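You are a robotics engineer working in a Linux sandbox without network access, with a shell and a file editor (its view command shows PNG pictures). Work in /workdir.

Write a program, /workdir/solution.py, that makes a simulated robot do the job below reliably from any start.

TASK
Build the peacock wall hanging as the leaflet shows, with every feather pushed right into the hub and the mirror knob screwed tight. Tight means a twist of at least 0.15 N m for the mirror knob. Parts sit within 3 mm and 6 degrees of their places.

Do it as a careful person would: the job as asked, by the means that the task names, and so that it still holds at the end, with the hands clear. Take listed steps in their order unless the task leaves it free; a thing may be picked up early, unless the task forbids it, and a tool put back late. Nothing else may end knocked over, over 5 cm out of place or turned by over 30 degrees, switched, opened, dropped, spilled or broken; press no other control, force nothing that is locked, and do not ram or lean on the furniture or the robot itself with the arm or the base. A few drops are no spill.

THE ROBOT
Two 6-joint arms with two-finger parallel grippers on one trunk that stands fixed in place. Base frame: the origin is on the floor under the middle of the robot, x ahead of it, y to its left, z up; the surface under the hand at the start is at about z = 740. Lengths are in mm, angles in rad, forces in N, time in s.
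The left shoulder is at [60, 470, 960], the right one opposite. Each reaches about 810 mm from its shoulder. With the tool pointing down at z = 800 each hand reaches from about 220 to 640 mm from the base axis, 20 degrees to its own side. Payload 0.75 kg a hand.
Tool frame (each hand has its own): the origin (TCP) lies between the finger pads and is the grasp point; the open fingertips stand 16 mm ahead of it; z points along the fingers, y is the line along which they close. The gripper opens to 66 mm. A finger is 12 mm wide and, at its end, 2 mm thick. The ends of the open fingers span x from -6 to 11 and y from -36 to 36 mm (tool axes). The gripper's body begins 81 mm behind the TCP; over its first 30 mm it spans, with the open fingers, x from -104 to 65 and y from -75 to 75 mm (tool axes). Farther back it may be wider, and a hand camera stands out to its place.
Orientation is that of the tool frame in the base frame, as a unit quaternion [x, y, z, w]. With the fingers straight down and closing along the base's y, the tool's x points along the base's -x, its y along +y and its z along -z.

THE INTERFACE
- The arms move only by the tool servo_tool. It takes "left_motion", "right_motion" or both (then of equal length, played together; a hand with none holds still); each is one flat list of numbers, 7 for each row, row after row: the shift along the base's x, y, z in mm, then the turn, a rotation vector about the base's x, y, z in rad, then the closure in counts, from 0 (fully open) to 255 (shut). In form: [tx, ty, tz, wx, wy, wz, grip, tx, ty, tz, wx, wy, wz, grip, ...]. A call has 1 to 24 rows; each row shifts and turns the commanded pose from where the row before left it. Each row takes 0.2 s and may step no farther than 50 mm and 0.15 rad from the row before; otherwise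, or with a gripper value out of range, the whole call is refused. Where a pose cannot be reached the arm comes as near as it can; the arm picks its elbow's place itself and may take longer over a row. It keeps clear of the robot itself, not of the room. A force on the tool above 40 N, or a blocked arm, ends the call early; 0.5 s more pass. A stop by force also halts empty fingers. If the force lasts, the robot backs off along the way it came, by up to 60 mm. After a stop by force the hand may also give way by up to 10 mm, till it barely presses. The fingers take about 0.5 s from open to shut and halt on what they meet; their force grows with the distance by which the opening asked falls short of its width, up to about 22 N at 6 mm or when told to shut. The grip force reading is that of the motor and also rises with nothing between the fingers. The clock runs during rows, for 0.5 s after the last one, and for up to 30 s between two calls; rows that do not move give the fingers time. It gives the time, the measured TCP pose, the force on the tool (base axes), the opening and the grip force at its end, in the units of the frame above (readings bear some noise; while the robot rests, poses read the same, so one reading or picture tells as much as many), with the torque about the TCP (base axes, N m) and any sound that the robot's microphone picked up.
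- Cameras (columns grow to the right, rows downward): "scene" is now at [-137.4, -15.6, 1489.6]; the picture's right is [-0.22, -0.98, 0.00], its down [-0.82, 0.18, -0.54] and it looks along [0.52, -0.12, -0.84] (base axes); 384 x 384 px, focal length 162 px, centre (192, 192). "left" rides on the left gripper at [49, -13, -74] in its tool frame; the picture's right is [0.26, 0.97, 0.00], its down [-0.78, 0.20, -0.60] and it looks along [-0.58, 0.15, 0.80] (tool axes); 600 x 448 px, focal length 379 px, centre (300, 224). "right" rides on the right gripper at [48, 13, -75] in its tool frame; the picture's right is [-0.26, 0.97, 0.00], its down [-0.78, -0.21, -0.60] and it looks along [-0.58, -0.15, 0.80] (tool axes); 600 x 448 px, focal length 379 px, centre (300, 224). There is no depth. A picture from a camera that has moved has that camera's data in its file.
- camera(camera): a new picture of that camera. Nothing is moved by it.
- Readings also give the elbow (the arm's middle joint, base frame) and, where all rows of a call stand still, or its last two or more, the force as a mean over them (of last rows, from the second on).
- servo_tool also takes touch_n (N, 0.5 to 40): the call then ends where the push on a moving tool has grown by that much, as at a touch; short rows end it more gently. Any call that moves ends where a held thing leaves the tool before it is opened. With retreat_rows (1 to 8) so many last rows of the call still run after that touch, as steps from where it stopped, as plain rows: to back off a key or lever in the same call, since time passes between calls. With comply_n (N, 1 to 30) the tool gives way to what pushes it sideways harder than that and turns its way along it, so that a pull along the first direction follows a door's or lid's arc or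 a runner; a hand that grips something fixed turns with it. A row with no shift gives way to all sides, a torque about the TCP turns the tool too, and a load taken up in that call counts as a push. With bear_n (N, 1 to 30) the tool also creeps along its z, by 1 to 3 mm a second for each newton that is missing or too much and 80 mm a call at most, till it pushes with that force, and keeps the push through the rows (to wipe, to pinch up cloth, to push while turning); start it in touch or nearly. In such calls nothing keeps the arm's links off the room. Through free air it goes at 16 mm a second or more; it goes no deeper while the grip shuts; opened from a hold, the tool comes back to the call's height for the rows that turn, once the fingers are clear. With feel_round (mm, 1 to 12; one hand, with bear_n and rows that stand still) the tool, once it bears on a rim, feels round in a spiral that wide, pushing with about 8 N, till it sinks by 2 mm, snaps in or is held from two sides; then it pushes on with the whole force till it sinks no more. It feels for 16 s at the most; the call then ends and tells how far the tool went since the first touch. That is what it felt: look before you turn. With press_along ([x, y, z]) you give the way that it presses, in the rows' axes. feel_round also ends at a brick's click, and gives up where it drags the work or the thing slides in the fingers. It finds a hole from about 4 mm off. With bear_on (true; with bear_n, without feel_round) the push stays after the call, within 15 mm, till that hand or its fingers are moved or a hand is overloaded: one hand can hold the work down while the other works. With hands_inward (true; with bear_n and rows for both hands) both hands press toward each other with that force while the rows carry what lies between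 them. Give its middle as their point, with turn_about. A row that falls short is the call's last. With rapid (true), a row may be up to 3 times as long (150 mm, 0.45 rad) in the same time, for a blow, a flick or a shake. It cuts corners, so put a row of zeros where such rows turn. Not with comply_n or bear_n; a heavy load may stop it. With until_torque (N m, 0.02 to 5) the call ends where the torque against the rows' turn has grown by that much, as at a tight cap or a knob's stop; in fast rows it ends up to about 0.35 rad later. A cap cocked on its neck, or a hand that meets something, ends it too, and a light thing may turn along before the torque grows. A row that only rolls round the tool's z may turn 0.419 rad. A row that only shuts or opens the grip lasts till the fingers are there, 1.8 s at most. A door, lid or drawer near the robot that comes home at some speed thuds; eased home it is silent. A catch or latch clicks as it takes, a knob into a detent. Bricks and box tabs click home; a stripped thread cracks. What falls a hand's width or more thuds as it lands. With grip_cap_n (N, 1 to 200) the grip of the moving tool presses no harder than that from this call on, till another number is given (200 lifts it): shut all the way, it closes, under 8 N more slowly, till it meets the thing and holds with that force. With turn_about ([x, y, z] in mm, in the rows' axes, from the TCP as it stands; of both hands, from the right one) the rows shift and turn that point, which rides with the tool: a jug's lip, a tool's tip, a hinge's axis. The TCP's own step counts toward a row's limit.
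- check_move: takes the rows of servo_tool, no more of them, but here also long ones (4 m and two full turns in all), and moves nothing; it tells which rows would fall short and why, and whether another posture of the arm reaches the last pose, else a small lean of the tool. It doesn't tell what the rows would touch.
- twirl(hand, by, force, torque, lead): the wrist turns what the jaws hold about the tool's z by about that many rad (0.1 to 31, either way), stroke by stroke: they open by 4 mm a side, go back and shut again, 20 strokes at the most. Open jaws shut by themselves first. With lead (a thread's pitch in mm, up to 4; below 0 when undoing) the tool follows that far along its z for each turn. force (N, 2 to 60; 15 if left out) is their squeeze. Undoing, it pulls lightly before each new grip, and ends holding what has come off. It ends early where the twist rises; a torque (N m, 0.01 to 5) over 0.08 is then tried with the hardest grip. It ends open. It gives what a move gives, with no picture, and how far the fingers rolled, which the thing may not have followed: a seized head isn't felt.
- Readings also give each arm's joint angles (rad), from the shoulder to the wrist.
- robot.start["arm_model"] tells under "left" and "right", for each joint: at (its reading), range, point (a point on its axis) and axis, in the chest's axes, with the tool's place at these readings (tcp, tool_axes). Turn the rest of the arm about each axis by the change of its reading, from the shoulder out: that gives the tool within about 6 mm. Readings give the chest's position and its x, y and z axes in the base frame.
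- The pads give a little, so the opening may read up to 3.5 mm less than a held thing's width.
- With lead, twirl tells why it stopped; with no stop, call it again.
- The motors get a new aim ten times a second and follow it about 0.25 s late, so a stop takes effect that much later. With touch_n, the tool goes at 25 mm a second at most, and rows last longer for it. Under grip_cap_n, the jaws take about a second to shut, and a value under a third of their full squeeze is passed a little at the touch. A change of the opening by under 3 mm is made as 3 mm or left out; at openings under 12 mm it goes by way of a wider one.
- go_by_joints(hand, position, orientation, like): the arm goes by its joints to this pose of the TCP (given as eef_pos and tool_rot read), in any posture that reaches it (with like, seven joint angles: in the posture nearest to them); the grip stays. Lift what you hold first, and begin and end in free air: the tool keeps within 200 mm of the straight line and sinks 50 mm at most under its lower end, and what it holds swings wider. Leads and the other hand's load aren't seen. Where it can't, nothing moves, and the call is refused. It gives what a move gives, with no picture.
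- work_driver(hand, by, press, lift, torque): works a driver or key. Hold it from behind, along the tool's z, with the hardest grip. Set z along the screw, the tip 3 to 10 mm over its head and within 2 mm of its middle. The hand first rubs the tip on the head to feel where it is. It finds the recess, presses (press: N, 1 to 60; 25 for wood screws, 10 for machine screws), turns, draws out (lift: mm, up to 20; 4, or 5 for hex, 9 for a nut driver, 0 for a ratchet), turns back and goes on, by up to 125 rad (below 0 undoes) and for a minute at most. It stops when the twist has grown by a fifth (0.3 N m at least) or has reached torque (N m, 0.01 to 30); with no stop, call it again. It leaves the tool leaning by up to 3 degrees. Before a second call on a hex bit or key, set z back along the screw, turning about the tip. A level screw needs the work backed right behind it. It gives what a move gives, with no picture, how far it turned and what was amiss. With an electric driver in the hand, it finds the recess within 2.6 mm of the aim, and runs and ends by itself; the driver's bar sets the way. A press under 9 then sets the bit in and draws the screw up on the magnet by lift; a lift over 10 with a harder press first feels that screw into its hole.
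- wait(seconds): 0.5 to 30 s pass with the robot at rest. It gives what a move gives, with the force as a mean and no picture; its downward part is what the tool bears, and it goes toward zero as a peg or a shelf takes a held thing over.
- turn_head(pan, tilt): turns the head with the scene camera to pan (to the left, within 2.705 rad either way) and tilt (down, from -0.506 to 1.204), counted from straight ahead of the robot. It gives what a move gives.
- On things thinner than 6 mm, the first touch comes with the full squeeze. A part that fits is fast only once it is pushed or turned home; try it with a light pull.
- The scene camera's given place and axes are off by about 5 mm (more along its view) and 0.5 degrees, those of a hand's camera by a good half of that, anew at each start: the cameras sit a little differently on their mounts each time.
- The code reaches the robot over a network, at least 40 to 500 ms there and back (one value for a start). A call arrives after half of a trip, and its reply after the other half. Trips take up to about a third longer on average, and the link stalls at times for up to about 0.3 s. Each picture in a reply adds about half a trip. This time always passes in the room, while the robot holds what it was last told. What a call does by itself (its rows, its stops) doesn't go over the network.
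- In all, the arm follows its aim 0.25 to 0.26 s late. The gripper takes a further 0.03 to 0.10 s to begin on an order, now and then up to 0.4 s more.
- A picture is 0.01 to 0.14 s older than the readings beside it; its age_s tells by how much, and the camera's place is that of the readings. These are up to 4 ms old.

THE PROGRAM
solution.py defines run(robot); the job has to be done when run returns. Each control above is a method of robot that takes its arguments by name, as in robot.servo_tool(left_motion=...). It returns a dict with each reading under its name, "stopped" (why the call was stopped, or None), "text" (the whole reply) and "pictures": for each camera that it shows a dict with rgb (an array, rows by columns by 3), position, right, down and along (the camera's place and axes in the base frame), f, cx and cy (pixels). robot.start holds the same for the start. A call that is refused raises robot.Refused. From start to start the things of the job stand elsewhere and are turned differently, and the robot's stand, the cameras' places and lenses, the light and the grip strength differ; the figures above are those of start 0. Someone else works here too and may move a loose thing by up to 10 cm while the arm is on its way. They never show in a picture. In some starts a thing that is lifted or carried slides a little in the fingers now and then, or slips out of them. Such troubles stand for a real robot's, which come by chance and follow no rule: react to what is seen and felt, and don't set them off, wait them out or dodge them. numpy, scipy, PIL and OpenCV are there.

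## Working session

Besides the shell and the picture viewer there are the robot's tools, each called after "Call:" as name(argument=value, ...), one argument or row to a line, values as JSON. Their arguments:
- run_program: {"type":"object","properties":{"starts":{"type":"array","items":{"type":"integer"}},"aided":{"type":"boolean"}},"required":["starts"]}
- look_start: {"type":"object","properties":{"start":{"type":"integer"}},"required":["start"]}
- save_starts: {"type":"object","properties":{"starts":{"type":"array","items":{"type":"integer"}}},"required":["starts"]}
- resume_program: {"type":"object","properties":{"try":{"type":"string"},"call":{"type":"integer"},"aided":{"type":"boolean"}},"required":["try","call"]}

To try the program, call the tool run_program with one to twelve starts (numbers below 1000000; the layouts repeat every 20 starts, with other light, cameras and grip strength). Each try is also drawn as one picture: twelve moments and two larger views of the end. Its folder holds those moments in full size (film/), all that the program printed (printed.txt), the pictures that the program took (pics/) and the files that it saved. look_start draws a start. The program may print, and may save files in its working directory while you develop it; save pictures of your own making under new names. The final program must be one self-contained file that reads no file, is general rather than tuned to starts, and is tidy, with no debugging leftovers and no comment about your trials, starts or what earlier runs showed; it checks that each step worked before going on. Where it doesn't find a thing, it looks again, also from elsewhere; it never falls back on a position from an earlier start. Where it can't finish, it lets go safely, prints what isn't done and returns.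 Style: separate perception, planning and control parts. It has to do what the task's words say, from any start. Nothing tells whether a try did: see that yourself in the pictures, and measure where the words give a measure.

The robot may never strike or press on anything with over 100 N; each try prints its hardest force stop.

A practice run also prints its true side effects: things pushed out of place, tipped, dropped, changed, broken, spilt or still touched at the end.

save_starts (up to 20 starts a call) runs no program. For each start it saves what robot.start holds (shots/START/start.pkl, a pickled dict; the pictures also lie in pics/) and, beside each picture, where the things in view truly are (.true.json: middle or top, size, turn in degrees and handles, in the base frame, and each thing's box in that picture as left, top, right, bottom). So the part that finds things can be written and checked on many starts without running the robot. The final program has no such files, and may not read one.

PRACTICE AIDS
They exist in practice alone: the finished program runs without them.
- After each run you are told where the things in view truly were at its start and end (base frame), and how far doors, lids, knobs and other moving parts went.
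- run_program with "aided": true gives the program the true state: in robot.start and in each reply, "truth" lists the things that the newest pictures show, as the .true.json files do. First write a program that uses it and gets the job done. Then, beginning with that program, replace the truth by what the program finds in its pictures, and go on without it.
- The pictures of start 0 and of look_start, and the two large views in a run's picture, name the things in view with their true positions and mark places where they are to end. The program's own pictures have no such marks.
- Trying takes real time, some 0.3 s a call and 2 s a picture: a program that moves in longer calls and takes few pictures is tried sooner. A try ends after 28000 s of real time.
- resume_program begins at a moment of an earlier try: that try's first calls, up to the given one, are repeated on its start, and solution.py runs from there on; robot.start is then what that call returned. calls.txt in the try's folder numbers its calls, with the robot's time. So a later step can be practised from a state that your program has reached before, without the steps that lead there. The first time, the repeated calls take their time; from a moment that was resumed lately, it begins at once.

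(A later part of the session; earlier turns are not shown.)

```bash
cd /workdir && ls && wc -l src/*.py && cat build.sh && cat src/20_models.py
```

```text
build.sh
dev
exp
pics
resume.sh
runs
shots
solution.py
src
start0
v
   189 src/10_geometry.py
   413 src/20_models.py
   689 src/30_perception.py
   515 src/40_planning.py
   478 src/50_control.py
   320 src/60_job.py
  2604 total
#!/bin/bash
cd /workdir
if [ "$1" = final ]; then cat src/*.py | grep -v '# DBG$' > solution.py; else cat src/*.py exp/am.py $1 exp/dbg.py > solution.py; fi
python3 -m py_compile solution.py && rm -rf __pycache__
# ======================================================================================
# Models of the things
# ======================================================================================

COLOURS = dict(
    cream=(225, 212, 178), gold=(192, 152, 60), green=(52, 122, 68), teal=(46, 130, 131),
    purple=(110, 65, 130), pink=(208, 80, 115), yellow=(230, 184, 44), dot=(120, 100, 65),
    dark=(45, 20, 12), grey=(170, 170, 170), orange=(218, 102, 44), blue=(52, 72, 156),
    white=(230, 230, 225), black=(45, 45, 45), mirror=(125, 118, 112), wood=(185, 145, 105),
    straw=(181, 161, 105))

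TABLE_Z = 740.0
STAND_FRONT = 178.0
STAND_HALF_WIDTH = 700.0
STAND_TOP = 825.0
TRAY_HALF = np.array([155.0, 125.0])
TRAY_FLOOR = 5.0
TRAY_HEIGHT = 12.0
LEAFLET_HALF_WIDTH = 210.0
LEAFLET_HEIGHT = 300.0
LEAFLET_LEAN = 0.3
BOARD_THICKNESS = 10.0
PART_THICKNESS = 10.0
HUB_RADIUS = 51.7
HUB_HEIGHT = 14.6
SLOT_END = 32.0
KNOB_RADIUS = 13.5
KNOB_HEIGHT = 14.0
STUD = np.array([0.0, -12.0])
STUD_TOP = 43.0
DOWEL = np.array([0.0, 22.0])
DOWEL_TOP = 33.0
WING_PEGS = np.array([[22.0, -6.0], [26.0, -26.0]])
PEG_TOP = 23.6
BARE_SPOTS = [(x * side, y) for x, y in ((45, 124), (114, 66), (130, -42)) for side in (1, -1)]

LONG_FEATHER = dict(
    half=[(0, 2.9), (3.1, 3.5), (61.2, 3.5), (70.3, 8.1), (82.2, 13.1), (87.1, 14.6), (91.3, 15.2),
          (95.1, 14.2), (100, 10.8), (104.5, 5.8), (106, 2.2)],
    colour="green", quill=75,
    eye=[("yellow", 90.1, 12.9, 10.8), ("orange", 89.7, 9.2, 7.7), ("blue", 88.6, 6.0, 4.9)])
SHORT_FEATHER = dict(
    half=[(0, 2.6), (2.8, 3.4), (29, 3.4), (37.6, 7.4), (45.1, 10.5), (49.2, 11.7), (52.7, 12),
          (55.7, 11), (59.1, 8.3), (62.6, 4.3), (64, 1.4)],
    colour="teal", quill=39,
    eye=[("yellow", 51.1, 10.5, 8.7), ("pink", 50.7, 7.5, 6.3), ("blue", 49.6, 4.7, 3.8)])
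FEATHER_MARK = 20.55
WING_OUTLINE = [
    (5.5, -5.4), (5.6, -12.7), (7, -19.1), (10, -25.9), (13.8, -30.8), (18.4, -33.8), (24.4, -35.9),
    (33.3, -38.1), (39.1, -39.8), (48.1, -43.5), (53.4, -45), (56.4, -44.6), (57.5, -41.9),
    (56.5, -35.8), (54.2, -27.5), (49.7, -15.7), (45.2, -6.7), (39.5, 1.5), (33.7, 6.6), (28, 9.4),
    (21.2, 11), (15.5, 10.4), (10.8, 7.2), (7, 1.9)]
WING_STROKES = [
    [(30.3, -1.1), (36.9, -7.7), (43.1, -13.9)], [(32.5, -10.2), (40.4, -16.6), (45.7, -21.9)],
    [(34.4, -19.2), (43.3, -24.8), (48, -29.8)], [(36.5, -28.3), (46.3, -33.2), (50.8, -38)]]
BODY_OUTLINE = [
    (-0.2, -42), (4.3, -40.7), (10.1, -36.1), (15.6, -29.3), (18.4, -22.6), (20.1, -14.1), (19.5, -5.3),
    (17, 3.3), (13.7, 10.8), (9.4, 18.2), (9.2, 28.1), (7.9, 35.6), (4.8, 46.9), (5.3, 49.9),
    (9.3, 54.5), (21.5, 56.8), (22.2, 58.8), (10.6, 63), (7.6, 68.2), (2, 71), (-4.2, 70.3),
    (-9.3, 66.1), (-11, 60.6), (-10, 55.5), (-10.9, 45.3), (-9.2, 38), (-6.8, 28.8), (-6.8, 21.5),
    (-12.5, 12.8), (-16.5, 4.4), (-19.4, -5), (-20, -13.6), (-18.6, -21.8), (-15.1, -29.9),
    (-10, -36.3), (-4.7, -40.5)]
BODY_DOTS = [(2.3, -37.7), (6.3, -34.9), (9.7, -31.4), (12.5, -27.4), (14.5, -22.9), (15.8, -18.2),
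             (16.4, -13.4), (16.3, -8.5), (15.4, -3.6), (14, 1), (12.2, 5.6), (10.1, 10)]


def ellipse(centre, a, b=None, start=0, end=360, count=24):
    angles = np.linspace(start, end, count, endpoint=end - start < 360) * DEG
    return np.c_[a * np.cos(angles), (b or a) * np.sin(angles)] + centre


def rectangle(a, b):
    return np.array([(a, -b), (a, b), (-a, b), (-a, -b)], float)


def slot_angle(slot):
    return (10 + 20 * slot) * DEG


class Prism:
    """An upright solid, kept as a map of the distance from its outline."""
    CELL = 0.5
    BORDER = 24

    def __init__(self, outline, bottom, top):
        self.outline, self.bottom, self.top = np.asarray(outline, float), bottom, top
        self.corner = self.outline.min(0) - self.BORDER
        size = np.ceil((np.ptp(self.outline, axis=0) + 2 * self.BORDER) / self.CELL).astype(int)
        inside = np.zeros(size[::-1], np.uint8)
        corners = np.round(((self.outline - self.corner) / self.CELL - 0.5) * 16).astype(np.int32)
        cv2.fillPoly(inside, [corners], 1, shift=4)
        self.map = self.CELL * (cv2.distanceTransform(1 - inside, cv2.DIST_L2, 5)
                                - cv2.distanceTransform(inside, cv2.DIST_L2, 5))

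    def distance(self, points):
        """How far points lie outside of the outline, seen from above; below 0 inside."""
        cells = np.clip((points[..., :2] - self.corner) / self.CELL, 0, np.array(self.map.shape[::-1]) - 1)
        cells = cells.astype(int)
        return self.map[cells[..., 1], cells[..., 0]]


class Shape:
    """What a thing looks like: samples of its edges, coloured patches and solids."""
    EDGE = np.dtype([("point", float, 3), ("tangent", float, 3), ("contrast", float, 3),
                     ("width", float), ("wall", float)])

    def __init__(self, name, colour=None, back="wood", ground="grey"):
        self.name, self.colour, self.back, self.ground = name, colour, back, ground
        self.edges = np.zeros(0, self.EDGE)
        self.patches = []
        self.solids = []
        self.outline, self.middle, self.round = None, np.zeros(3), False
        self.holes, self.look_alikes = [], []

    def add_edges(self, points, tangents, left, right, width=0.0, wall=0.0):
        """Steps from the colour left to right, or with a width, lines of right on left."""
        edges = np.zeros(len(points), self.EDGE)
        edges["point"], edges["width"], edges["wall"] = points, width, wall
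        edges["tangent"] = unit(tangents)
        edges["contrast"] = np.log(np.add(COLOURS[right], 12.0) / np.add(COLOURS[left], 12.0))
        self.edges = np.r_[self.edges, edges]

    def add_path(self, corners, z, left, right, closed=False, step=2.5, **style):
        corners = np.c_[corners, np.full(len(corners), z)]
        for a, b in list(zip(corners, np.roll(corners, -1, 0)))[:None if closed else -1]:
            count = max(1, round(norm(b - a) / step))
            self.add_edges(a + np.outer((np.arange(count) + 0.5) / count, b - a), b - a, left, right, **style)

    def add_oval(self, centre, a, b, z, inner, outer, count=16, **style):
        ring = ellipse((0, 0), a, b, count=count)
        tangents = np.c_[-ring[:, 1] * a / b, ring[:, 0] * b / a, np.zeros(count)]
        self.add_edges(np.c_[ring + centre, np.full(count, z)], tangents, inner, outer, **style)
        self.add_patch(ellipse(centre, a, b), z, inner)

    def add_hole(self, centre, radius):
        self.add_oval(centre, radius, radius, PART_THICKNESS, "dark", self.colour, count=12)
        self.holes.append(centre)

    def add_dots(self, centres, z, ground, colour, width):
        for tangent in np.eye(3)[:2]:
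            self.add_edges(np.c_[centres, np.full(len(centres), z)], tangent, ground, colour, width=width)

    def add_patch(self, outline, z, colour):
        self.patches.append((colour, np.c_[outline, np.full(len(outline), z)]))

    def add_solid(self, outline, bottom, top):
        if not self.solids:
            self.outline = np.array(outline, float)
            self.middle = np.r_[(self.outline.min(0) + self.outline.max(0)) / 2, top]
        self.solids.append((Prism(outline, bottom, top), np.eye(4)))

    def add_slab(self, outline, ground="grey"):
        self.add_path(outline, PART_THICKNESS, self.colour, ground, closed=True, wall=PART_THICKNESS)
        self.add_patch(outline, PART_THICKNESS, self.colour)
        self.add_solid(outline, 0, PART_THICKNESS)

    @property
    def centre(self):
        return self.middle * (1, 1, 0.5)

    @cached_property
    def rim(self):
        """Points all round the outline, at the level of the origin."""
        ends = zip(self.outline, np.roll(self.outline, -1, 0))
        points = np.vstack([np.linspace(a, b, 1 + int(norm(b - a) / 10), endpoint=False) for a, b in ends])
        return np.c_[points, np.zeros(len(points))]

    @cached_property
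    def corners(self):
        """Points all round the outline, at the bottom and at the top."""
        return np.r_[self.rim, self.rim + UP * self.middle[2]]

    @cached_property
    def skin(self):
        """Samples of a part's whole surface: their points, outward areas and colours' numbers; -1 for a wall."""
        prism, names, step = self.solids[0][0], list(COLOURS), 3.5
        ticks = (np.arange(-20, 21) * step + middle for middle in self.middle[:2])
        face = np.array([(x, y, prism.top) for x, y in product(*ticks)])
        face = face[prism.distance(face) < -0.3]
        paints, backs = (np.full(len(face), names.index(colour)) for colour in (self.colour, self.back))
        for colour, outline in self.patches:
            paints[Prism(outline[:, :2], 0, 0).distance(face) < 0] = names.index(colour)
        for hole in self.holes:
            backs[np.linalg.norm(face[:, :2] - hole, axis=1) < 3.2] = names.index("dark")
        samples = [(point, UP * step ** 2, colour) for point, colour in zip(face, paints)]
        samples += [(point * (1, 1, 0), -UP * step ** 2, colour) for point, colour in zip(face, backs)]
        for (a, b), share in product(zip(self.rim, np.roll(self.rim, -1, 0)), (1 / 6, 1 / 2, 5 / 6)):
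            samples.append((a + (b - a + UP * prism.top) * share, np.cross(b - a, UP) * prism.top / 3, -1))
        return [np.array(column) for column in zip(*samples)]

    def joined(self, other, at, firmly):
        """This shape with another one on it, whose edges count only if it sits there firmly."""
        result = copy(self)
        edges = other.edges[:None if firmly else 0].copy()
        edges["point"], edges["tangent"] = apply(at, edges["point"]), edges["tangent"] @ at[:3, :3].T
        result.edges = np.r_[self.edges, edges]
        result.patches = self.patches + [(colour, apply(at, outline)) for colour, outline in other.patches]
        result.solids = self.solids + [(prism, at @ frame) for prism, frame in other.solids]
        return result


def feather_shape(name, half, colour, quill, eye):
    """Its origin lies under the stem's tip, and x runs to the head."""
    shape, z, half = Shape(name, colour), PART_THICKNESS, np.array(half, float)
    shape.add_slab(np.r_[half * [1, -1], half[::-1]])
    shape.add_path([(FEATHER_MARK, -3), (FEATHER_MARK, 3)], z, colour, "white", step=2, width=1.2)
    shape.add_path([(23, 0), (quill, 0)], z, colour, "yellow", width=1.0)
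    for inner, x, a, b in eye:
        shape.add_oval((x, 0), a, b, z, inner, colour, count=20)
        colour = inner
    return shape


def wing_shape(name, side):
    """Its frame is that of the board when it sits in its place."""
    shape, z, mirror = Shape(name, "orange"), PART_THICKNESS, np.array([side, 1])
    shape.add_slab((WING_OUTLINE * mirror)[::side], "straw")
    for stroke in WING_STROKES:
        shape.add_path(stroke * mirror, z, "orange", "yellow", width=1.3)
        shape.add_patch(np.r_[np.add(stroke, 0.4), np.add(stroke, -0.4)[::-1]] * mirror, z, "yellow")
    for peg in WING_PEGS:
        shape.add_hole(peg * mirror, 3.2)
    return shape


def body_shape():
    """Its frame is that of the board when it sits in its place."""
    shape, z = Shape("body", "blue"), PART_THICKNESS
    shape.add_slab(BODY_OUTLINE)
    for pin in (STUD, DOWEL):
        shape.add_hole(pin, 3.1)
    shape.add_oval((2.1, 62.1), 3.5, 3.5, z, "white", "blue", count=10)
    shape.add_path([(-7.5, 38.2), (6.9, 40.1)], z, "blue", "yellow", width=2.0)
    shape.add_path([(11.5, 54.6), (11.5, 63.1)], z, "blue", "yellow")
    shape.add_patch([(11.5, 55), (22, 57), (22, 59), (11.5, 62.6)], z, "yellow")
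    shape.add_dots(np.r_[BODY_DOTS, np.multiply(BODY_DOTS, [-1, 1])], z, "blue", "teal", 1.8)
    return shape


def knob_shape():
    shape = Shape("knob", "gold", "gold")
    shape.round, shape.holes = True, [(0, 0)]
    shape.add_solid(ellipse((0, 0), KNOB_RADIUS), 0, KNOB_HEIGHT)
    shape.add_oval((0, 0), 13.2, 13.2, KNOB_HEIGHT, "gold", "grey", count=36, wall=KNOB_HEIGHT)
    shape.add_oval((0, 0), 8.85, 8.85, KNOB_HEIGHT, "mirror", "gold", count=48)
    return shape


def board_shape():
    """Its origin is the hub's centre on the board's face, and y runs up the middle of the fan."""
    shape = Shape("board", ground="wood")
    shape.look_alikes = [flat(0, 0, 0, slot_angle(slot) - slot_angle(0)) for slot in (-2, -1, 1, 2)]
    edge = np.r_[ellipse((0, 0), 148, end=180, count=61), [(-148, -50), (-140, -58), (140, -58), (148, -50)]]
    shape.add_solid(edge, -BOARD_THICKNESS, 0)
    shape.add_patch(edge, 0, "cream")
    border = np.r_[[(144.15, -48)], ellipse((0, 0), 144.2, end=180, count=91), [(-144.15, -48)]]
    for line in (border, [(-135, -54.33), (135, -54.33)]):
        shape.add_path(line, 0, "cream", "purple", step=5, width=2.5)
    for side in (1, -1):
        shape.add_patch(ellipse((111.8 * side, -25.9), 16), 0, "pink")
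        shape.add_oval((111.8 * side, -25.9), 4.85, 4.85, 0, "yellow", "cream", count=10)
    hub = np.r_[ellipse((0, 0), HUB_RADIUS, end=180, count=46), [(-35.8, -39.8), (35.8, -39.8)]]
    shape.add_solid(hub, 0, HUB_HEIGHT)
    shape.add_patch(hub, HUB_HEIGHT, "gold")
    shape.add_path(hub[:46], HUB_HEIGHT, "gold", "cream", step=3.5, wall=np.nan)
    shape.add_path(np.roll(hub, -45, 0)[:4], HUB_HEIGHT, "gold", "cream", step=3.5, wall=np.nan)
    for slot in range(9):
        axes, colour = rot_z(slot_angle(slot))[:2, :2].T, "teal" if slot % 2 else "green"
        for line in ([(37.5, -3.43), (50, -3.43)], [(50, 3.43), (37.5, 3.43)], [(36.05, 2.4), (36.05, -2.4)]):
            shape.add_path(line @ axes, HUB_HEIGHT, colour, "gold", step=2)
        shape.add_patch([(36, -3.4), (51.5, -3.4), (51.5, 3.4), (36, 3.4)] @ axes, HUB_HEIGHT, colour)
        shape.add_dots([(57, 0), (63, 0), (69, 0), (75, 0)] @ axes, 0, "cream", "dot", 1.5)
    pins = [(STUD, STUD_TOP), (DOWEL, DOWEL_TOP)]
    for centre, top in pins + [(peg * [side, 1], PEG_TOP) for peg in WING_PEGS for side in (1, -1)]:
        shape.add_solid(ellipse(centre, 3), HUB_HEIGHT, top)
    return shape


def tray_shape():
    shape, outer, inner = Shape("tray"), rectangle(*TRAY_HALF), rectangle(*TRAY_HALF - 5)
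    shape.add_solid(outer, 0, TRAY_FLOOR)
    shape.add_patch(outer, TRAY_HEIGHT, "grey")
    shape.add_solid(np.r_[outer, outer[:1], inner[:1], inner[::-1]], TRAY_FLOOR, TRAY_HEIGHT)
    shape.add_path(outer, TRAY_HEIGHT, "grey", "wood", closed=True, step=5, wall=TRAY_HEIGHT)
    return shape


def leaflet_shape():
    """A flight of steps round the leaning sheet. Its origin is the middle of its foot, and x runs back."""
    shape = Shape("leaflet")
    for level in np.arange(0, LEAFLET_HEIGHT, 50):
        shape.add_solid(rectangle(100, LEAFLET_HALF_WIDTH) + (100 + level * LEAFLET_LEAN, 0), level, level + 50)
    return shape


def stand_shape():
    shape = Shape("stand")
    shape.add_solid(rectangle(150, STAND_HALF_WIDTH) + (STAND_FRONT - 150, 0), 0, STAND_TOP)
    return shape


def fingertip_shape(opening):
    """The outlines of both fingers' ends as a hand camera sees them, in the tool frame."""
    shape = Shape("fingers")
    lines = [((12.25, 10.1, -4), (8.1, 2.1, 15.75), np.linspace(0, 0.9, 10)),
             ((8.1, 0, 15.75), (-1.55, -0.15, 15.5), np.linspace(0.15, 0.85, 8)),
             ((-1.55, -0.15, 15.5), (-8.5, 1.76, -4), np.linspace(0.1, 1.2, 10))]
    for side in (1, -1):
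        for a, b, shares in lines:
            a, b = (np.add(end, (0, opening / 2 + 0.08, 0)) * (1, side, 1) for end in (a, b))
            shape.add_edges(a + np.outer(shares, b - a), (b - a) * side, "black", "grey")
    return shape


def finger_corners(opening, side, length=80.0):
    """The corners of one finger's hull up to so far behind its tip, in the tool frame."""
    tip = np.array([(8.1, 0, 15.75), (8.1, 2.1, 15.75), (-1.6, 2.1, 15.5), (-1.6, 0, 15.5)])
    taper = np.array([(0.21, 0, -1), (0.21, 0.41, -1), (-0.36, 0.41, -1), (-0.36, 0.09, -1)])
    return (np.r_[tip, tip + taper * length] + (0, opening / 2, 0)) * (1, side, 1)


@cache
def hand_points(opening):
    """Points all over the fingers, the gripper's body and its camera, in the tool frame."""
    points = [(x, y, z) for x in np.linspace(-104, 75, 6) for y in np.linspace(-75, 75, 5) for z in (-81, -150)]
    points += [(60, y, -70) for y in (-30, 0, 30)]
    for side in (1, -1):
        for length in (0, 3, 6, 9, 14, 20, 30, 45, 62, 80):
            corners = finger_corners(opening, side, length)[4:]
            points += [*corners, *(corners + np.roll(corners, 1, 0)) / 2]
    return np.array(points)


@cache
def closing_points(opening, width):
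    """Points all over the way that the fingers' ends take as they shut on something of a width."""
    points = np.vstack([hand_points(gap) for gap in range(opening, width - 1, -3)])
    return points[points[:, 2] > 0]


FINGERTIP = np.array([3.3, 0.0, 15.7])
SHAPES = {shape.name: shape for shape in (
    board_shape(), tray_shape(), leaflet_shape(), stand_shape(),
    feather_shape("short feather", **SHORT_FEATHER), feather_shape("long feather", **LONG_FEATHER),
    wing_shape("right wing", 1), wing_shape("left wing", -1), body_shape(), knob_shape())}


class Seat:
    """Where a part belongs, in the board's frame. A part without pins slides in along its -x.

    gates are the distances from home at which the part meets the slot's mouth or a pin's top.
    """

    def __init__(self, name, place, pins=(), pin_tops=()):
        self.shape, self.place, self.pins, self.slides = SHAPES[name], place, pins, not pins
        self.entry = np.array([1.0, 0, 0]) if self.slides else UP
        self.gates = [HUB_RADIUS - SLOT_END] if self.slides else [top - place[2, 3] for top in pin_tops]

    def before(self, distance, height=0.0, dip=0.0):
        """The place that lies this far back on the way in, lifted and with the tip dipped."""
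        return self.place @ pose(self.entry * distance + UP * height, rot_y(-dip))

    def miss(self, place):
        """How far a part is from home: back along the way in, beside it, and turned."""
        change = inverse(self.place) @ place
        point = np.zeros(3) if self.slides else self.shape.middle
        shift = apply(change, point) - point
        back = shift @ self.entry
        return back, norm(shift - back * self.entry), 0.0 if self.shape.round else norm(rotvec(change))

    def error(self, place):
        """How far a part is from its place in mm, a turn of 2 degrees counting as 1 mm."""
        back, _, turn = self.miss(place)
        middle = apply(place, self.shape.middle) - apply(self.place, self.shape.middle)
        way = self.place[:3, :3] @ self.entry
        return max(np.hypot(max(back + 0.5 * self.slides, 0), norm(middle - (middle @ way) * way)), turn / DEG / 2)

    def aside(self, place, gate):
        """The level miss, in the board's axes, of the stem's tip or of the holes."""
        point = np.r_[self.pins[gate], 0] if self.pins else np.zeros(3)
        shift = (apply(place, point) - apply(self.place, point)) * (1, 1, 0)
        way = self.place[:3, :3] @ self.entry
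        return shift - (shift @ way) * way

    def has_taken(self, place, gate=0):
        """Whether a part is past a gate."""
        back, beside, turn = self.miss(place)
        return -4 < back < self.gates[gate] - (1 if self.shape.round else 2) and beside < 4 and turn < 0.25


def feather_seats(name, slots):
    return [Seat(name, flat(0, 0, 0, slot_angle(slot)) @ flat(SLOT_END, 0)) for slot in slots]


LEAFLET_STEPS = {
    "the short feathers": feather_seats("short feather", (1, 3, 5, 7)),
    "the long feathers": feather_seats("long feather", (0, 2, 4, 6, 8)),
    "the wings": [Seat(name, flat(0, 0, HUB_HEIGHT), [WING_PEGS.mean(0) * (side, 1)], [PEG_TOP])
                  for name, side in (("right wing", 1), ("left wing", -1))],
    "the body": [Seat("body", flat(0, 0, HUB_HEIGHT + PART_THICKNESS), [STUD, DOWEL], [STUD_TOP, DOWEL_TOP])],
    "the mirror knob": [Seat("knob", flat(*STUD, HUB_HEIGHT + 2 * PART_THICKNESS), [(0, 0)], [STUD_TOP])]}
SEATS = [seat for seats in LEAFLET_STEPS.values() for seat in seats]
KNOB_SEAT = SEATS[-1]


@cache
def board_with(seats):
    shape = SHAPES["board"]
    for seat in seats:
        shape = shape.joined(seat.shape, seat.place, firmly=not seat.slides)
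    return shape
```

```bash
cd /workdir && cat src/40_planning.py
```

```text
# ======================================================================================
# Planning
# ======================================================================================

TRAVEL_Z = 828.0
CARRY_ROOM = 14.0
LOOK_HEIGHT = 85.0
RELAY_COST = 4.0
DRAG_COST = 2.0
DRAG_LEG = 60.0
STROKE = 2.7
ROUTES = ((0, np.inf), (TRAVEL_Z, 500), (870, np.inf), (870, 460), (900, 380))


class Grasp:
    """A way to hold a thing: frame is the tool's pose in the thing's frame.

    A final grasp leaves the hand camera a good view of the part's way into its seat.
    """
    way = UP

    def __init__(self, spot, width, yaw, cost=0.0, final=True, turn=0, pitch=0, roll=0, height=2.3):
        self.width, self.final = width, final and abs(pitch) <= 20 and not roll
        self.cost = cost + abs(turn) / 20 + (pitch / 15) ** 2 + abs(roll) / 6
        height += 3 * np.cos(pitch * DEG) + 4.85 * abs(np.sin(pitch * DEG)) + (width / 2 + 4) * abs(np.sin(roll * DEG))
        hand = pose(rotation=rot_y(pitch * DEG) @ rot_x(np.pi + roll * DEG)) @ pose(3 * UP - FINGERTIP)
        self.frame = self.release = flat(*spot, height, (yaw + turn) * DEG) @ hand
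        self.squared = flat(*spot, height, yaw * DEG) @ hand


class Pinch:
    """A way to hold a tumbled part, coming from way, and to let go of it so that it ends face up.

    The part lines up with the fingers as they shut. release is the tool's pose in the frame of the part at rest.
    """
    final = False
    UPS = np.array([rot_y(pitch * DEG) @ rot_x(roll * DEG) @ -UP
                    for pitch, roll in product(range(-84, 85, 4), range(-54, 55, 6))])

    def __init__(self, part, tool, site, width, way):
        self.width, self.frame, self.way = width, inverse(part.place) @ tool, way @ part.place[:3, :3]
        point, across = site
        line = self.frame[:3, 1] * np.sign(self.frame[:3, 1] @ across)
        self.squared = turning_about(point, swing(line, across)) @ self.frame
        self.release, self.cost = self.best_release(part.shape)
        self.cost += norm(line - across) * 4

    def best_release(self, shape):
        """Weighs how far the part is past its balance against how far it has to drop for the hand to keep clear."""
        ups = np.r_[[UP], self.UPS @ self.squared[:3, :3].T]
        hand = hand_points(round(self.width) + 10)
        lowest = (ups @ apply(self.squared, hand).T - np.where(hand[:, 2] < -60, 12, 2)).min(1)
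        heights = ups @ shape.corners.T
        pivots, drops = shape.corners[heights.argmin(1)], np.maximum(heights.min(1) - lowest, 0)
        tilts = np.arccos(np.clip(ups[:, 2], -1, 1))
        spans = ((shape.centre - pivots) * ups)[:, :2].sum(1) / np.maximum(np.sin(tilts), 0.01)
        beyond = np.pi / 2 - tilts - np.arctan2(shape.centre[2], np.maximum(spans, 10))
        leans = np.arccos(np.clip(-ups @ self.squared[:3, 2], -1, 1))
        costs = np.maximum(25 * DEG - beyond, 0) / (8 * DEG) + tilts + drops / 8 + leans ** 2
        best = costs.argmin()
        tilted = turning_about(pivots[best] * (1, 1, 0), swing(ups[best], UP))
        height = drops[best] + 1 - apply(tilted, shape.corners)[:, 2].min()
        return raised(tilted, height) @ self.squared, costs[best]


PITCHES = (0, -10, 10, -20, 20, -30, 30)


def feather_grasps(head, head_width, stem):
    grasps = [Grasp((head, 0), head_width, yaw, final=not yaw, turn=turn, pitch=pitch, roll=roll)
              for yaw, turn, pitch, roll in product((0, 180), (0, -10, 10), PITCHES, (0, -6, 6))]
    return grasps + [Grasp((x, 0), 7, yaw, 1.5, False, pitch=pitch, roll=roll)
                     for x, yaw, pitch, roll in product(stem, (0, 180), (*PITCHES, -42, 42), (0, -12, 12, -24, 24))]


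def slab_grasps(spots):
    """Each spot is a point, the direction across which it is gripped, the width there and a cost."""
    return [Grasp(spot, width, across + flip, cost, pitch=pitch, roll=roll)
            for (spot, across, width, cost), flip, pitch, roll in product(spots, (90, -90), PITCHES, (0, -5, 5))]


def wing_grasps(side):
    return slab_grasps([((26 * side, -15), 37 * side, 40, 0), ((27.5 * side, -15), 55 * side, 42, 0.3),
                        ((28 * side, -14), 72 * side, 44, 0.6)])


GRASPS = {name: sorted(grasps, key=lambda grasp: grasp.cost) for name, grasps in {
    "short feather": feather_grasps(52, 24, [20]),
    "long feather": feather_grasps(90.5, 30.4, [52, 25]),
    "right wing": wing_grasps(1),
    "left wing": wing_grasps(-1),
    "body": slab_grasps([((0, -13), 0, 40, 0), ((1.2, 25), 0, 16, 1.0)]),
    "knob": [Grasp(heading(yaw * DEG)[:2] * 0.3, 27, yaw, pitch=pitch, height=4)
             for yaw, pitch in product(range(0, 360, 30), PITCHES)],
    "board": [Grasp(pin, 6, yaw, cost, pitch=pitch, height=height)
              for (pin, height, cost), yaw, pitch in product(
                  [(DOWEL, 18, 0), (STUD, 27, 0.5), (STUD, 36.5, 2)], range(0, 360, 10), PITCHES)]}.items()}


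@cache
def pinch_sites(shape):
    """Where a part can be pinched: the point, the direction across it, and its width there."""
    sites = [(shape.centre + heading(yaw) * 0.3, heading(yaw), 2 * KNOB_RADIUS)
             for yaw in np.arange(0, np.pi, 10 * DEG) if shape.round]
    for grasp in GRASPS[shape.name]:
        if grasp.frame[2, 2] < -0.9999 and np.allclose(grasp.frame, grasp.squared) and not shape.round:
            site = np.r_[apply(grasp.frame, FINGERTIP)[:2], shape.centre[2]], grasp.frame[:3, 1], grasp.width
            if all(norm(site[0] - other[0]) > 0.5 for other in sites):
                sites.append(site)
    return sites + [(point, UP, shape.middle[2]) for point, _, width in sites[:1 if shape.round else None]]


def board_holds():
    """Shut fingers on bare spots of the board, leaning clear of a hand that turns the knob."""
    holds, leans = [], ((-30, 0), (-40, 0), (0, 35), (0, -35), (0, 45), (0, -45))
    for spot, yaw, (pitch, roll) in product(BARE_SPOTS, range(0, 360, 15), leans):
        hold = Grasp(spot, 0, yaw, pitch=pitch, roll=roll, height=-abs(roll) / 20)
        points = apply(hold.frame, hand_points(0))
        apart = (np.linalg.norm(points[:, :2] - STUD, axis=1) - np.where(points[:, 2] > 126, 142, 80)).min()
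        hold.cost = (abs(pitch) + abs(roll) - min(apart, 50)) / 30
        if apart > 12:
            holds.append(hold)
    return sorted(holds, key=lambda hold: hold.cost)


HOLDS = board_holds()


class Move:
    """Taking a thing with an arm, to set it into a seat, or else to bring it to a place."""

    def __init__(self, cost, arm, thing, grasp, opening, seat=None, place=None):
        self.cost, self.arm, self.thing, self.grasp, self.opening = cost, arm, thing, grasp, opening
        self.seat, self.place = seat, place

    @property
    def tool(self):
        return self.thing.place @ self.grasp.frame


def cheapest(options):
    return min(options, key=lambda option: option.cost, default=None)


def without_repeats(path):
    """The stops of a path that differ from the ones before them."""
    return [b for a, b in zip(path, path[1:]) if np.abs(b - a).max() > 0.002]


def clearance(points, solids, above=1.5):
    """The least level distance of points from the solids that they do not pass over."""
    least = Prism.BORDER
    for prism, frame in solids:
        low = points[points[:, 2] < frame[2, 3] + prism.top + above]
        if len(low):
            least = min(least, prism.distance(apply(inverse(frame), low)).min())
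    return least


def headroom(points, solids, beside=20.0):
    """How high points are over the table, and over the solids within a level distance of them."""
    least = points[:, 2].min() - TABLE_Z
    for prism, frame in solids:
        near = points[prism.distance(apply(inverse(frame), points)) < beside]
        least = min(least, near[:, 2].min(initial=np.inf) - frame[2, 3] - prism.top)
    return least


class Planner:
    """Chooses grasps, the board's place, spots to put parts down, viewpoints and routes."""

    def __init__(self, bench, arms):
        self.bench, self.arms = bench, arms
        self.failures, self.misses = Counter(), []

    def effort(self, arm, tool, margin=0.06):
        """0 for a pose that an arm takes with ease, more near its stretch, and infinite where it cannot go."""
        joints = arm.linkage.solve(tool)
        if joints is None:
            return np.inf
        joints = joints - arm.offsets
        if (not arm.linkage.allows(joints, margin) or joints[2] < 0.33 + 2 * margin or joints[4] < 0.3
                or abs(joints[3]) > 1.5 or self.meets_leaflet(tool, 15 + 200 * margin)
                or tool[0, 3] < 2 * STAND_FRONT and self.meets_stand(arm.linkage.forward(joints), 10 + 100 * margin)
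                or abs(tool[1, 3]) > 400 and self.sticks_out(arm, tool, 5 + 200 * margin)):
            return np.inf
        return max(0.0, 0.7 - joints[2]) * 2

    @staticmethod
    def meets_stand(tool, room):
        x, _, z = apply(tool, hand_points(48)).T
        return np.any((x < STAND_FRONT + room) & (z < STAND_TOP + 8))

    @staticmethod
    def sticks_out(arm, tool, room):
        """Beyond the width of the robot's stand there may be a wall."""
        wrist = tool[1, 3] - tool[1, 2] * arm.linkage.hand
        return max(np.abs(apply(tool, hand_points(48))[:, 1]).max(), abs(wrist) + 50) > STAND_HALF_WIDTH - room

    def meets_leaflet(self, tool, room):
        if self.bench.leaflet is None:
            return False
        x, y, z = apply(inverse(self.bench.leaflet.place) @ tool, hand_points(48)).T
        return np.any((x > z * LEAFLET_LEAN - room) & (np.abs(y) < LEAFLET_HALF_WIDTH + room) & (z < LEAFLET_HEIGHT))

    def drawn_in(self, arm, tool, radius=np.inf):
        """The pose, moved toward the shoulder until it is within reach and within a radius, or None."""
        bearing, distance = arm.linkage.polar(tool[:3, 3] - tool[:3, 2] * arm.linkage.hand)
        for by in np.arange(max(0.0, distance - radius), 400, 5):
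            nearer = shifted(tool, -heading(bearing) * by)
            if self.effort(arm, nearer, 0.0) < np.inf:
                return nearer
        return None

    def nearest_arms(self, point):
        return sorted(self.arms, key=lambda arm: arm.linkage.polar(point)[1])

    def obstacles(self, place, without=()):
        """The solids that rise above the ground on which something lies at a place."""
        level = max(place[2, 3], self.bench.ground(place[:3, 3]) - 2)
        return [(prism, frame) for prism, frame in self.bench.solids(without) if frame[2, 3] + prism.top > level + 3]

    @staticmethod
    def best_opening(tool, width, solids, others):
        """The opening that leaves the fingers the most room, and that room. They must shut on none of the others."""
        openings = [min(66, width + more) for more in (18, 12, 8, 5)]
        rooms = []
        for opening in openings:
            rooms.append(min(clearance(apply(tool, hand_points(opening)), solids),
                             clearance(apply(tool, closing_points(opening, width)), others)))
            if rooms[-1] > 5:
                break
        return openings[np.argmax(rooms)], max(rooms)

    def picks(self, thing, grasps):
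        """The ways in which a thing can be taken as it lies."""
        place, moves = thing.place, []
        solids, others = self.obstacles(place), self.obstacles(place, [thing])
        for grasp, arm in product(grasps, self.arms):
            tool = place @ grasp.frame
            cost = grasp.cost + self.effort(arm, tool) + self.failures[thing, arm, grasp]
            if cost < np.inf and self.effort(arm, raised(tool, 40), 0.03) < np.inf:
                opening, room = self.best_opening(tool, round(grasp.width), solids, others)
                if room > 0.8:
                    moves.append(Move(cost + (max(0.0, 5 - room) / 2) ** 2, arm, thing, grasp, opening))
        return moves

    def seat_effort(self, arm, frame, seat, board, margin=0.06):
        """How hard it is to bring a part home that is held with the tool at frame."""
        places = [seat.place, seat.before(seat.gates[0] + 12, 8), seat.before(seat.gates[0] + 12, 45 * seat.slides)]
        return max(self.effort(arm, board @ place @ frame, margin) for place in places)

    def mounting_cost(self, arm, grasp, seat, board):
        if not grasp.final:
            return np.inf
        cost = max(self.seat_effort(arm, frame, seat, board) for frame in (grasp.frame, grasp.squared))
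        leaning_in = max(0.0, grasp.frame[0, 2]) * seat.slides
        return cost + 4 * leaning_in

    def fits_at_seat(self, grasp, seat):
        solids = self.bench.board.solids(np.eye(4))[1:]
        return clearance(apply(seat.place @ grasp.frame, hand_points(round(grasp.width) + 6)), solids) > 1.5

    def direct_moves(self, part, seats):
        """For each seat, the best way to take a part straight there, or None."""
        board = self.bench.board.place
        picks = self.picks(part, [grasp for grasp in GRASPS[part.shape.name] if grasp.final])
        best = []
        for seat in seats:
            moves = [Move(pick.cost + self.mounting_cost(pick.arm, pick.grasp, seat, board),
                          pick.arm, part, pick.grasp, pick.opening, seat) for pick in picks if seat.shape is part.shape]
            best.append(next((move for move in sorted(moves, key=lambda move: move.cost)
                              if move.cost < np.inf and self.fits_at_seat(move.grasp, seat)), None))
        return best

    def free_places(self, part, near, margin=10.0):
        """Places on the table, in a tray or on the board with room for a part, the nearest ones first."""
        bench, shape, solids = self.bench, part.shape, self.bench.solids([part])
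        spots = np.array(list(product(np.arange(bench.front + 30, 620, 30), np.arange(-540, 541, 30), [0])))
        for spot in sorted(spots, key=lambda spot: norm((spot - near)[:2])):
            level = bench.ground(spot)
            higher = [(prism, frame) for prism, frame in solids if frame[2, 3] + prism.top > level + 3]
            if clearance(spot[None] + UP * level, higher) > 20:
                for yaw in np.arange(0, 360, 360 if shape.round else 30) * DEG:
                    place = flat(*spot[:2], level, yaw) @ pose(-shape.middle * (1, 1, 0))
                    rim = apply(place, shape.rim)
                    if (rim[:, 0].min() > bench.front + margin and clearance(rim, higher) > 12
                            and all(abs(bench.ground(point) - level) < 1 for point in rim[::3])):
                        yield place

    def room_to_let_go(self, arm, part, grasp, place):
        tool, points = place @ grasp.release, hand_points(round(grasp.width) + 12)
        return (self.effort(arm, tool) < np.inf and self.effort(arm, raised(tool, 40), 0.03) < np.inf
                and clearance(apply(tool, points), self.obstacles(place, [part])) > 6)

    def relay_move(self, part, seats):
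        """The best way to put a part down where either arm can take it for one of the seats."""
        board, moves = self.bench.board.place, []
        finals = [(grasp.cost + self.mounting_cost(arm, grasp, seat, board), arm, grasp)
                  for arm, grasp, seat in product(self.arms, GRASPS[part.shape.name], seats)
                  if grasp.final and seat.shape is part.shape and self.fits_at_seat(grasp, seat)]
        finals = sorted((final for final in finals if final[0] < np.inf), key=lambda final: final[0])[:12]
        picks = sorted(self.picks(part, GRASPS[part.shape.name]), key=lambda pick: pick.cost)[:120]
        if not finals or not picks:
            return None
        takers = {picks[0].arm, finals[0][1]}
        near = part.middle if len(takers) == 1 else np.array([self.bench.front, 0, 0])
        for place in self.free_places(part, near):
            then = next((cost + self.effort(arm, place @ grasp.frame) for cost, arm, grasp in finals
                         if self.room_to_let_go(arm, part, grasp, place)), None)
            first = then is not None and next(
                (pick for pick in picks if self.room_to_let_go(pick.arm, part, pick.grasp, place)), None)
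            if first:
                cost = RELAY_COST + first.cost + then + self.effort(first.arm, place @ first.grasp.frame)
                moves.append(Move(cost, first.arm, part, first.grasp, first.opening, place=place))
                if len(moves) > 40 or cost < RELAY_COST + picks[0].cost + finals[0][0] + 0.3:
                    break
        return cheapest(moves)

    def pinches(self, part):
        """The ways in which a tumbled part can be taken: the pinch, the opening and the fingers' room."""
        solids, skin = self.bench.solids([part]), apply(part.place, part.shape.skin[0])
        for (point, across, width), roll, side in product(pinch_sites(part.shape), (0, 10, -10, 22, -22), (1, -1)):
            x, y, z = part.place[:3, :3] @ across * side
            slope = np.arcsin(np.clip(z, -1, 1)) + roll * DEG
            if abs(slope) > 40 * DEG or part.shape.round and roll:
                continue
            line = heading(np.arctan2(y, x)) * np.cos(slope) + UP * np.sin(slope)
            way = unit(UP - line * line[2])
            for pitch in (0, 15, -15, 30, -30, 40, -40, 46, -46):
                axes = rot(line * pitch * DEG) @ np.c_[np.cross(way, line), line, -way]
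                for depth in (3.5, 1.5, -0.5):
                    tool = pose(apply(part.place, point) - way * depth, axes) @ pose(-FINGERTIP)
                    opening, room = self.room_to_pinch(tool, round(width), solids, skin)
                    if room > -1.5:
                        pinch = Pinch(part, tool, (point, across), width, way)
                        pinch.cost += (pitch / 40) ** 2 + (3.5 - depth) / 4 + (max(0.0, 6 - room) / 2.5) ** 2
                        pinch.cost += norm(point - part.shape.centre) / 60 + (width < 10)
                        yield pinch, opening
                        break

    @staticmethod
    def room_to_pinch(tool, width, solids, skin):
        """The opening that leaves the fingers the most room beside a tumbled part and other things, and that room."""
        x, y, z = apply(inverse(tool), skin).T
        between = (z < FINGERTIP[2] + 1) & (np.abs(x - FINGERTIP[0]) < 7 + 0.3 * (FINGERTIP[2] - z))
        half, rooms = np.abs(y[between]).max(initial=width / 2), {}
        for opening in (min(66, width + more) for more in (18, 12, 7)):
            points = apply(tool, hand_points(opening))
            if (points[:, 2] - np.where(hand_points(opening)[:, 2] < -60, 5, 1.5)).min() > TABLE_Z and z.min() > -65:
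                rooms[opening] = min(opening / 2 - half, clearance(points, solids))
        return max(rooms.items(), key=lambda item: item[1], default=(0, -np.inf))

    def righting_move(self, part):
        """The best way to bring a tumbled part face up to a free place, or None."""
        bench, picks = self.bench, []
        for (pinch, opening), arm in product(self.pinches(part), self.arms):
            tool = part.place @ pinch.frame
            cost = pinch.cost + self.effort(arm, tool) + self.effort(arm, raised(tool, 40), 0.03)
            cost += sum(norm(apply(tool, FINGERTIP) - spot) < 8 for spot in self.misses)
            if cost < np.inf:
                picks.append(Move(cost, arm, part, pinch, opening))
        places = (place for place in self.free_places(part, part.middle, 70)
                  if not bench.board.covers(apply(place, part.shape.middle)))
        places = list(islice(places, 600))
        log("  righting", len(picks), len(places), sorted(round(pick.cost, 1) for pick in picks)[:3])  # DBG
        for move in sorted(picks, key=lambda pick: pick.cost)[:40]:
            for place in places:
                tool = place @ move.grasp.release
                if (self.room_to_let_go(move.arm, part, move.grasp, place) and self.effort(move.arm, tool) < 0.3
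                        and clearance(apply(tool, hand_points(66)), self.obstacles(place, [part]), 6) > 18):
                    move.place = place
                    return move
        return None

    def next_move(self, parts, seats):
        """Pairs parts with seats and returns the first move; a part that lies on the board goes first."""
        bench = self.bench
        for part, seat in product(parts, seats):
            if part.shape is seat.shape and seat.has_taken(inverse(bench.board.place) @ part.place):
                return self.direct_moves(part, [seat])[0]
        table = [self.direct_moves(part, seats) for part in parts]
        costs = np.array([[min(move.cost if move else np.inf, 2 * RELAY_COST) + 100 * (part.shape is not seat.shape)
                           for move, seat in zip(moves, seats)] for moves, part in zip(table, parts)])
        pairs = sorted(zip(*linear_sum_assignment(costs)),
                       key=lambda pair: (not bench.board.covers(parts[pair[0]].middle), costs[pair]))
        for row, column in pairs:
            moves = [table[row][column]]
            if costs[row, column] > RELAY_COST + 1:
                moves.append(self.relay_move(parts[row], [seats[column]]))
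            if any(moves):
                return cheapest(filter(None, moves))
        return None

    def board_cost(self, board, seats):
        """How hard it is to fill the seats with the board at a place."""
        total = 6 * RELAY_COST * (KNOB_SEAT in seats and self.knob_plan(board) is None)
        for seat in seats:
            supply = [part.middle for part in self.bench.parts(seat.shape)] or [board[:3, 3]]
            supplier, best = self.nearest_arms(np.mean(supply, 0))[0], 6 * RELAY_COST
            for grasp, arm in product(GRASPS[seat.shape.name], self.arms):
                cost = grasp.cost + RELAY_COST * (arm is not supplier)
                if cost < best:
                    best = min(best, cost + self.mounting_cost(arm, grasp, seat, board))
            total += best
        return total

    def board_move(self, seats, gain=DRAG_COST):
        """The next leg on which to draw the board toward a better place, or None if it may stay."""
        bench, board = self.bench, self.bench.board
        solids = [solid for thing in (*bench.trays, *bench.fixtures, *bench.loose) for solid in thing.solids(thing.place)
                  if thing not in bench.loose or not board.covers(thing.middle)]
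        rim = apply(raised(board.place, -BOARD_THICKNESS), board.shape.rim)
        room, front = clearance(rim, solids), min(bench.front - 50, rim[:, 0].min())

        def is_free(shift):
            return (rim[:, 0].min() + shift[0] >= front and clearance(rim + shift, solids) > 16
                    and all(clearance(rim + shift * share, solids) > min(room - 1, 10) for share in (0.25, 0.5, 0.75)))

        limit = self.board_cost(board.place, seats) - gain
        shifts = [np.array(shift) for shift in product(np.arange(-280, 41, 20), np.arange(-240, 241, 20), [0.0])]
        costs = [(self.board_cost(shifted(board.place, shift), seats) + norm(shift) / 200, shift)
                 for shift in shifts if limit > 0 and norm(shift) > 15 and is_free(shift)]
        log("  board cost", limit + gain, sorted(((round(c, 1), s[:2].tolist()) for c, s in costs))[:2])  # DBG
        for cost, shift in sorted(costs, key=lambda option: option[0])[:10]:
            move = cost < limit and self.drag_move(shift / np.ceil(norm(shift) / DRAG_LEG))
            if move:
                return move
        return None

    def drag_move(self, shift):
        """A pin is drawn along the line on which the fingers close, or it would slide out of them."""
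        board = self.bench.board
        grasps = [grasp for grasp in GRASPS["board"]
                  if abs(board.place[:3, :3] @ grasp.frame[:3, 1] @ shift) > 0.99 * norm(shift)]
        moves = self.picks(board, grasps)
        for move in moves:
            move.cost += self.effort(move.arm, shifted(move.tool, shift))
            move.place = shifted(board.place, shift)
        return cheapest(move for move in moves if move.cost < np.inf)

    @staticmethod
    def over_knob(arm, board, height, roll=STROKE):
        """An arm's pose for turning the knob at a height over its seat."""
        grip = apply(board @ KNOB_SEAT.before(height), GRASPS["knob"][0].frame[2, 3] * UP)
        return downward(grip, arm.linkage.polar(grip)[0] + roll) @ pose((-FINGERTIP[0], 0, 0))

    def knob_plan(self, board):
        """The arm that turns the knob and the pose in which the other one holds the board down, or None."""
        for turner, holder in (self.arms, self.arms[::-1]):
            tools = [self.over_knob(turner, board, height, roll)
                     for height, roll in product((0, 20), np.linspace(-STROKE, STROKE, 7))]
            if all(self.effort(turner, tool) < np.inf for tool in tools):
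                for tool in (board @ hold.frame for hold in HOLDS):
                    wrist = tool[:3, 3] - tool[:3, 2] * holder.linkage.hand
                    if ((wrist[1] - tools[0][1, 3]) * np.sign(holder.linkage.shoulder[1]) > 120
                            and self.effort(holder, tool) + self.effort(holder, raised(tool, 70), 0.03) < 0.5):
                        return turner, tool
        return None

    @staticmethod
    def parking(arm):
        return downward(arm.linkage.shoulder + (220, 0, 0), 0)

    def viewpoint(self, arm, point, height, turn=0.0, slantwise=False):
        """A pose from which the hand camera sees a point on the table, or None."""
        bearing, solids = arm.linkage.polar(point)[0], self.bench.solids()
        options = list(product((0.45, 0.8, 1.2), (0, 0.4, -0.4, 0.9, -0.9, 1.5, -1.5, 2.2, -2.2)))
        for ahead, more in sorted(options, key=lambda option: slantwise * (abs(option[1]) - 1.5 * option[0])):
            yaw = bearing + turn + more
            tool = downward(np.r_[point[:2], TABLE_Z + height] - heading(yaw) * ahead * height, yaw)
            if (self.effort(arm, tool) < 0.3 and arm.linkage.polar(tool[:3, 3])[1] > 220
                    and clearance(apply(tool, hand_points(66)), solids, 20) > 22):
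                return tool
        return None

    @staticmethod
    def sampled(arm, path):
        """The tool's poses in short steps along a path of joint angles."""
        legs = [np.linspace(a, b, 3 + int(np.abs((b - a) * (25, 25, 25, 8, 8, 6)).max()))[1:]
                for a, b in zip([arm.joints, *path], path)]
        return [arm.linkage.forward(joints + arm.offsets) for leg in legs for joints in leg]

    def route(self, arm, goal, points, ladder=ROUTES):
        """Joint angles that lead to a pose, by way of a lifted or drawn-in arm if the tool's points need that."""
        solids, best = self.bench.solids(), (-np.inf, None)
        for height, radius in ladder:
            start, end = (raised(end, max(0.0, height - end[2, 3])) for end in (arm.tool, goal))
            stops = [self.drawn_in(arm, *stop) for stop in ([start], [start, radius], [end, radius], [end])]
            if any(stop is None for stop in stops):
                continue
            path = without_repeats([arm.joints, *(arm.joints_for(stop) for stop in (*stops, goal))])
            swept = [apply(tool, points) for tool in self.sampled(arm, path)]
            room = clearance(np.vstack(swept), solids, 6) if swept else np.inf
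            if room > best[0]:
                best = room, path
            if room > 15:
                break
        log("    route", height, radius, "%.0f" % best[0])  # DBG
        return best[1]

    def carrying_route(self, arm, goal, points):
        """A route that ends over a pose and stays as low as is safe, so that what slips does not fall far."""
        path = self.route(arm, goal, points, ROUTES[1:])
        if not path:
            return path
        solids, tools = self.bench.solids(), self.sampled(arm, path)
        swept = np.array([apply(tool, points) for tool in tools])
        heights = np.array([tool[2, 3] for tool in tools])
        needed = heights + CARRY_ROOM - [headroom(cloud, solids) for cloud in swept]
        way = np.cumsum(np.linalg.norm(np.diff(swept[..., :2], axis=0, prepend=swept[:1, :, :2]), axis=2).max(1))
        needed = (needed - 0.4 * np.abs(way[:, None] - way)).max(1)
        tools = [self.drawn_in(arm, raised(tool, by)) for tool, by in zip(tools, np.minimum(needed - heights, 0))]
        log("    carry", [round(tool[2, 3]) for tool in tools if tool is not None])  # DBG
        return without_repeats([arm.joints, *(arm.joints_for(tool) for tool in tools if tool is not None)])
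```

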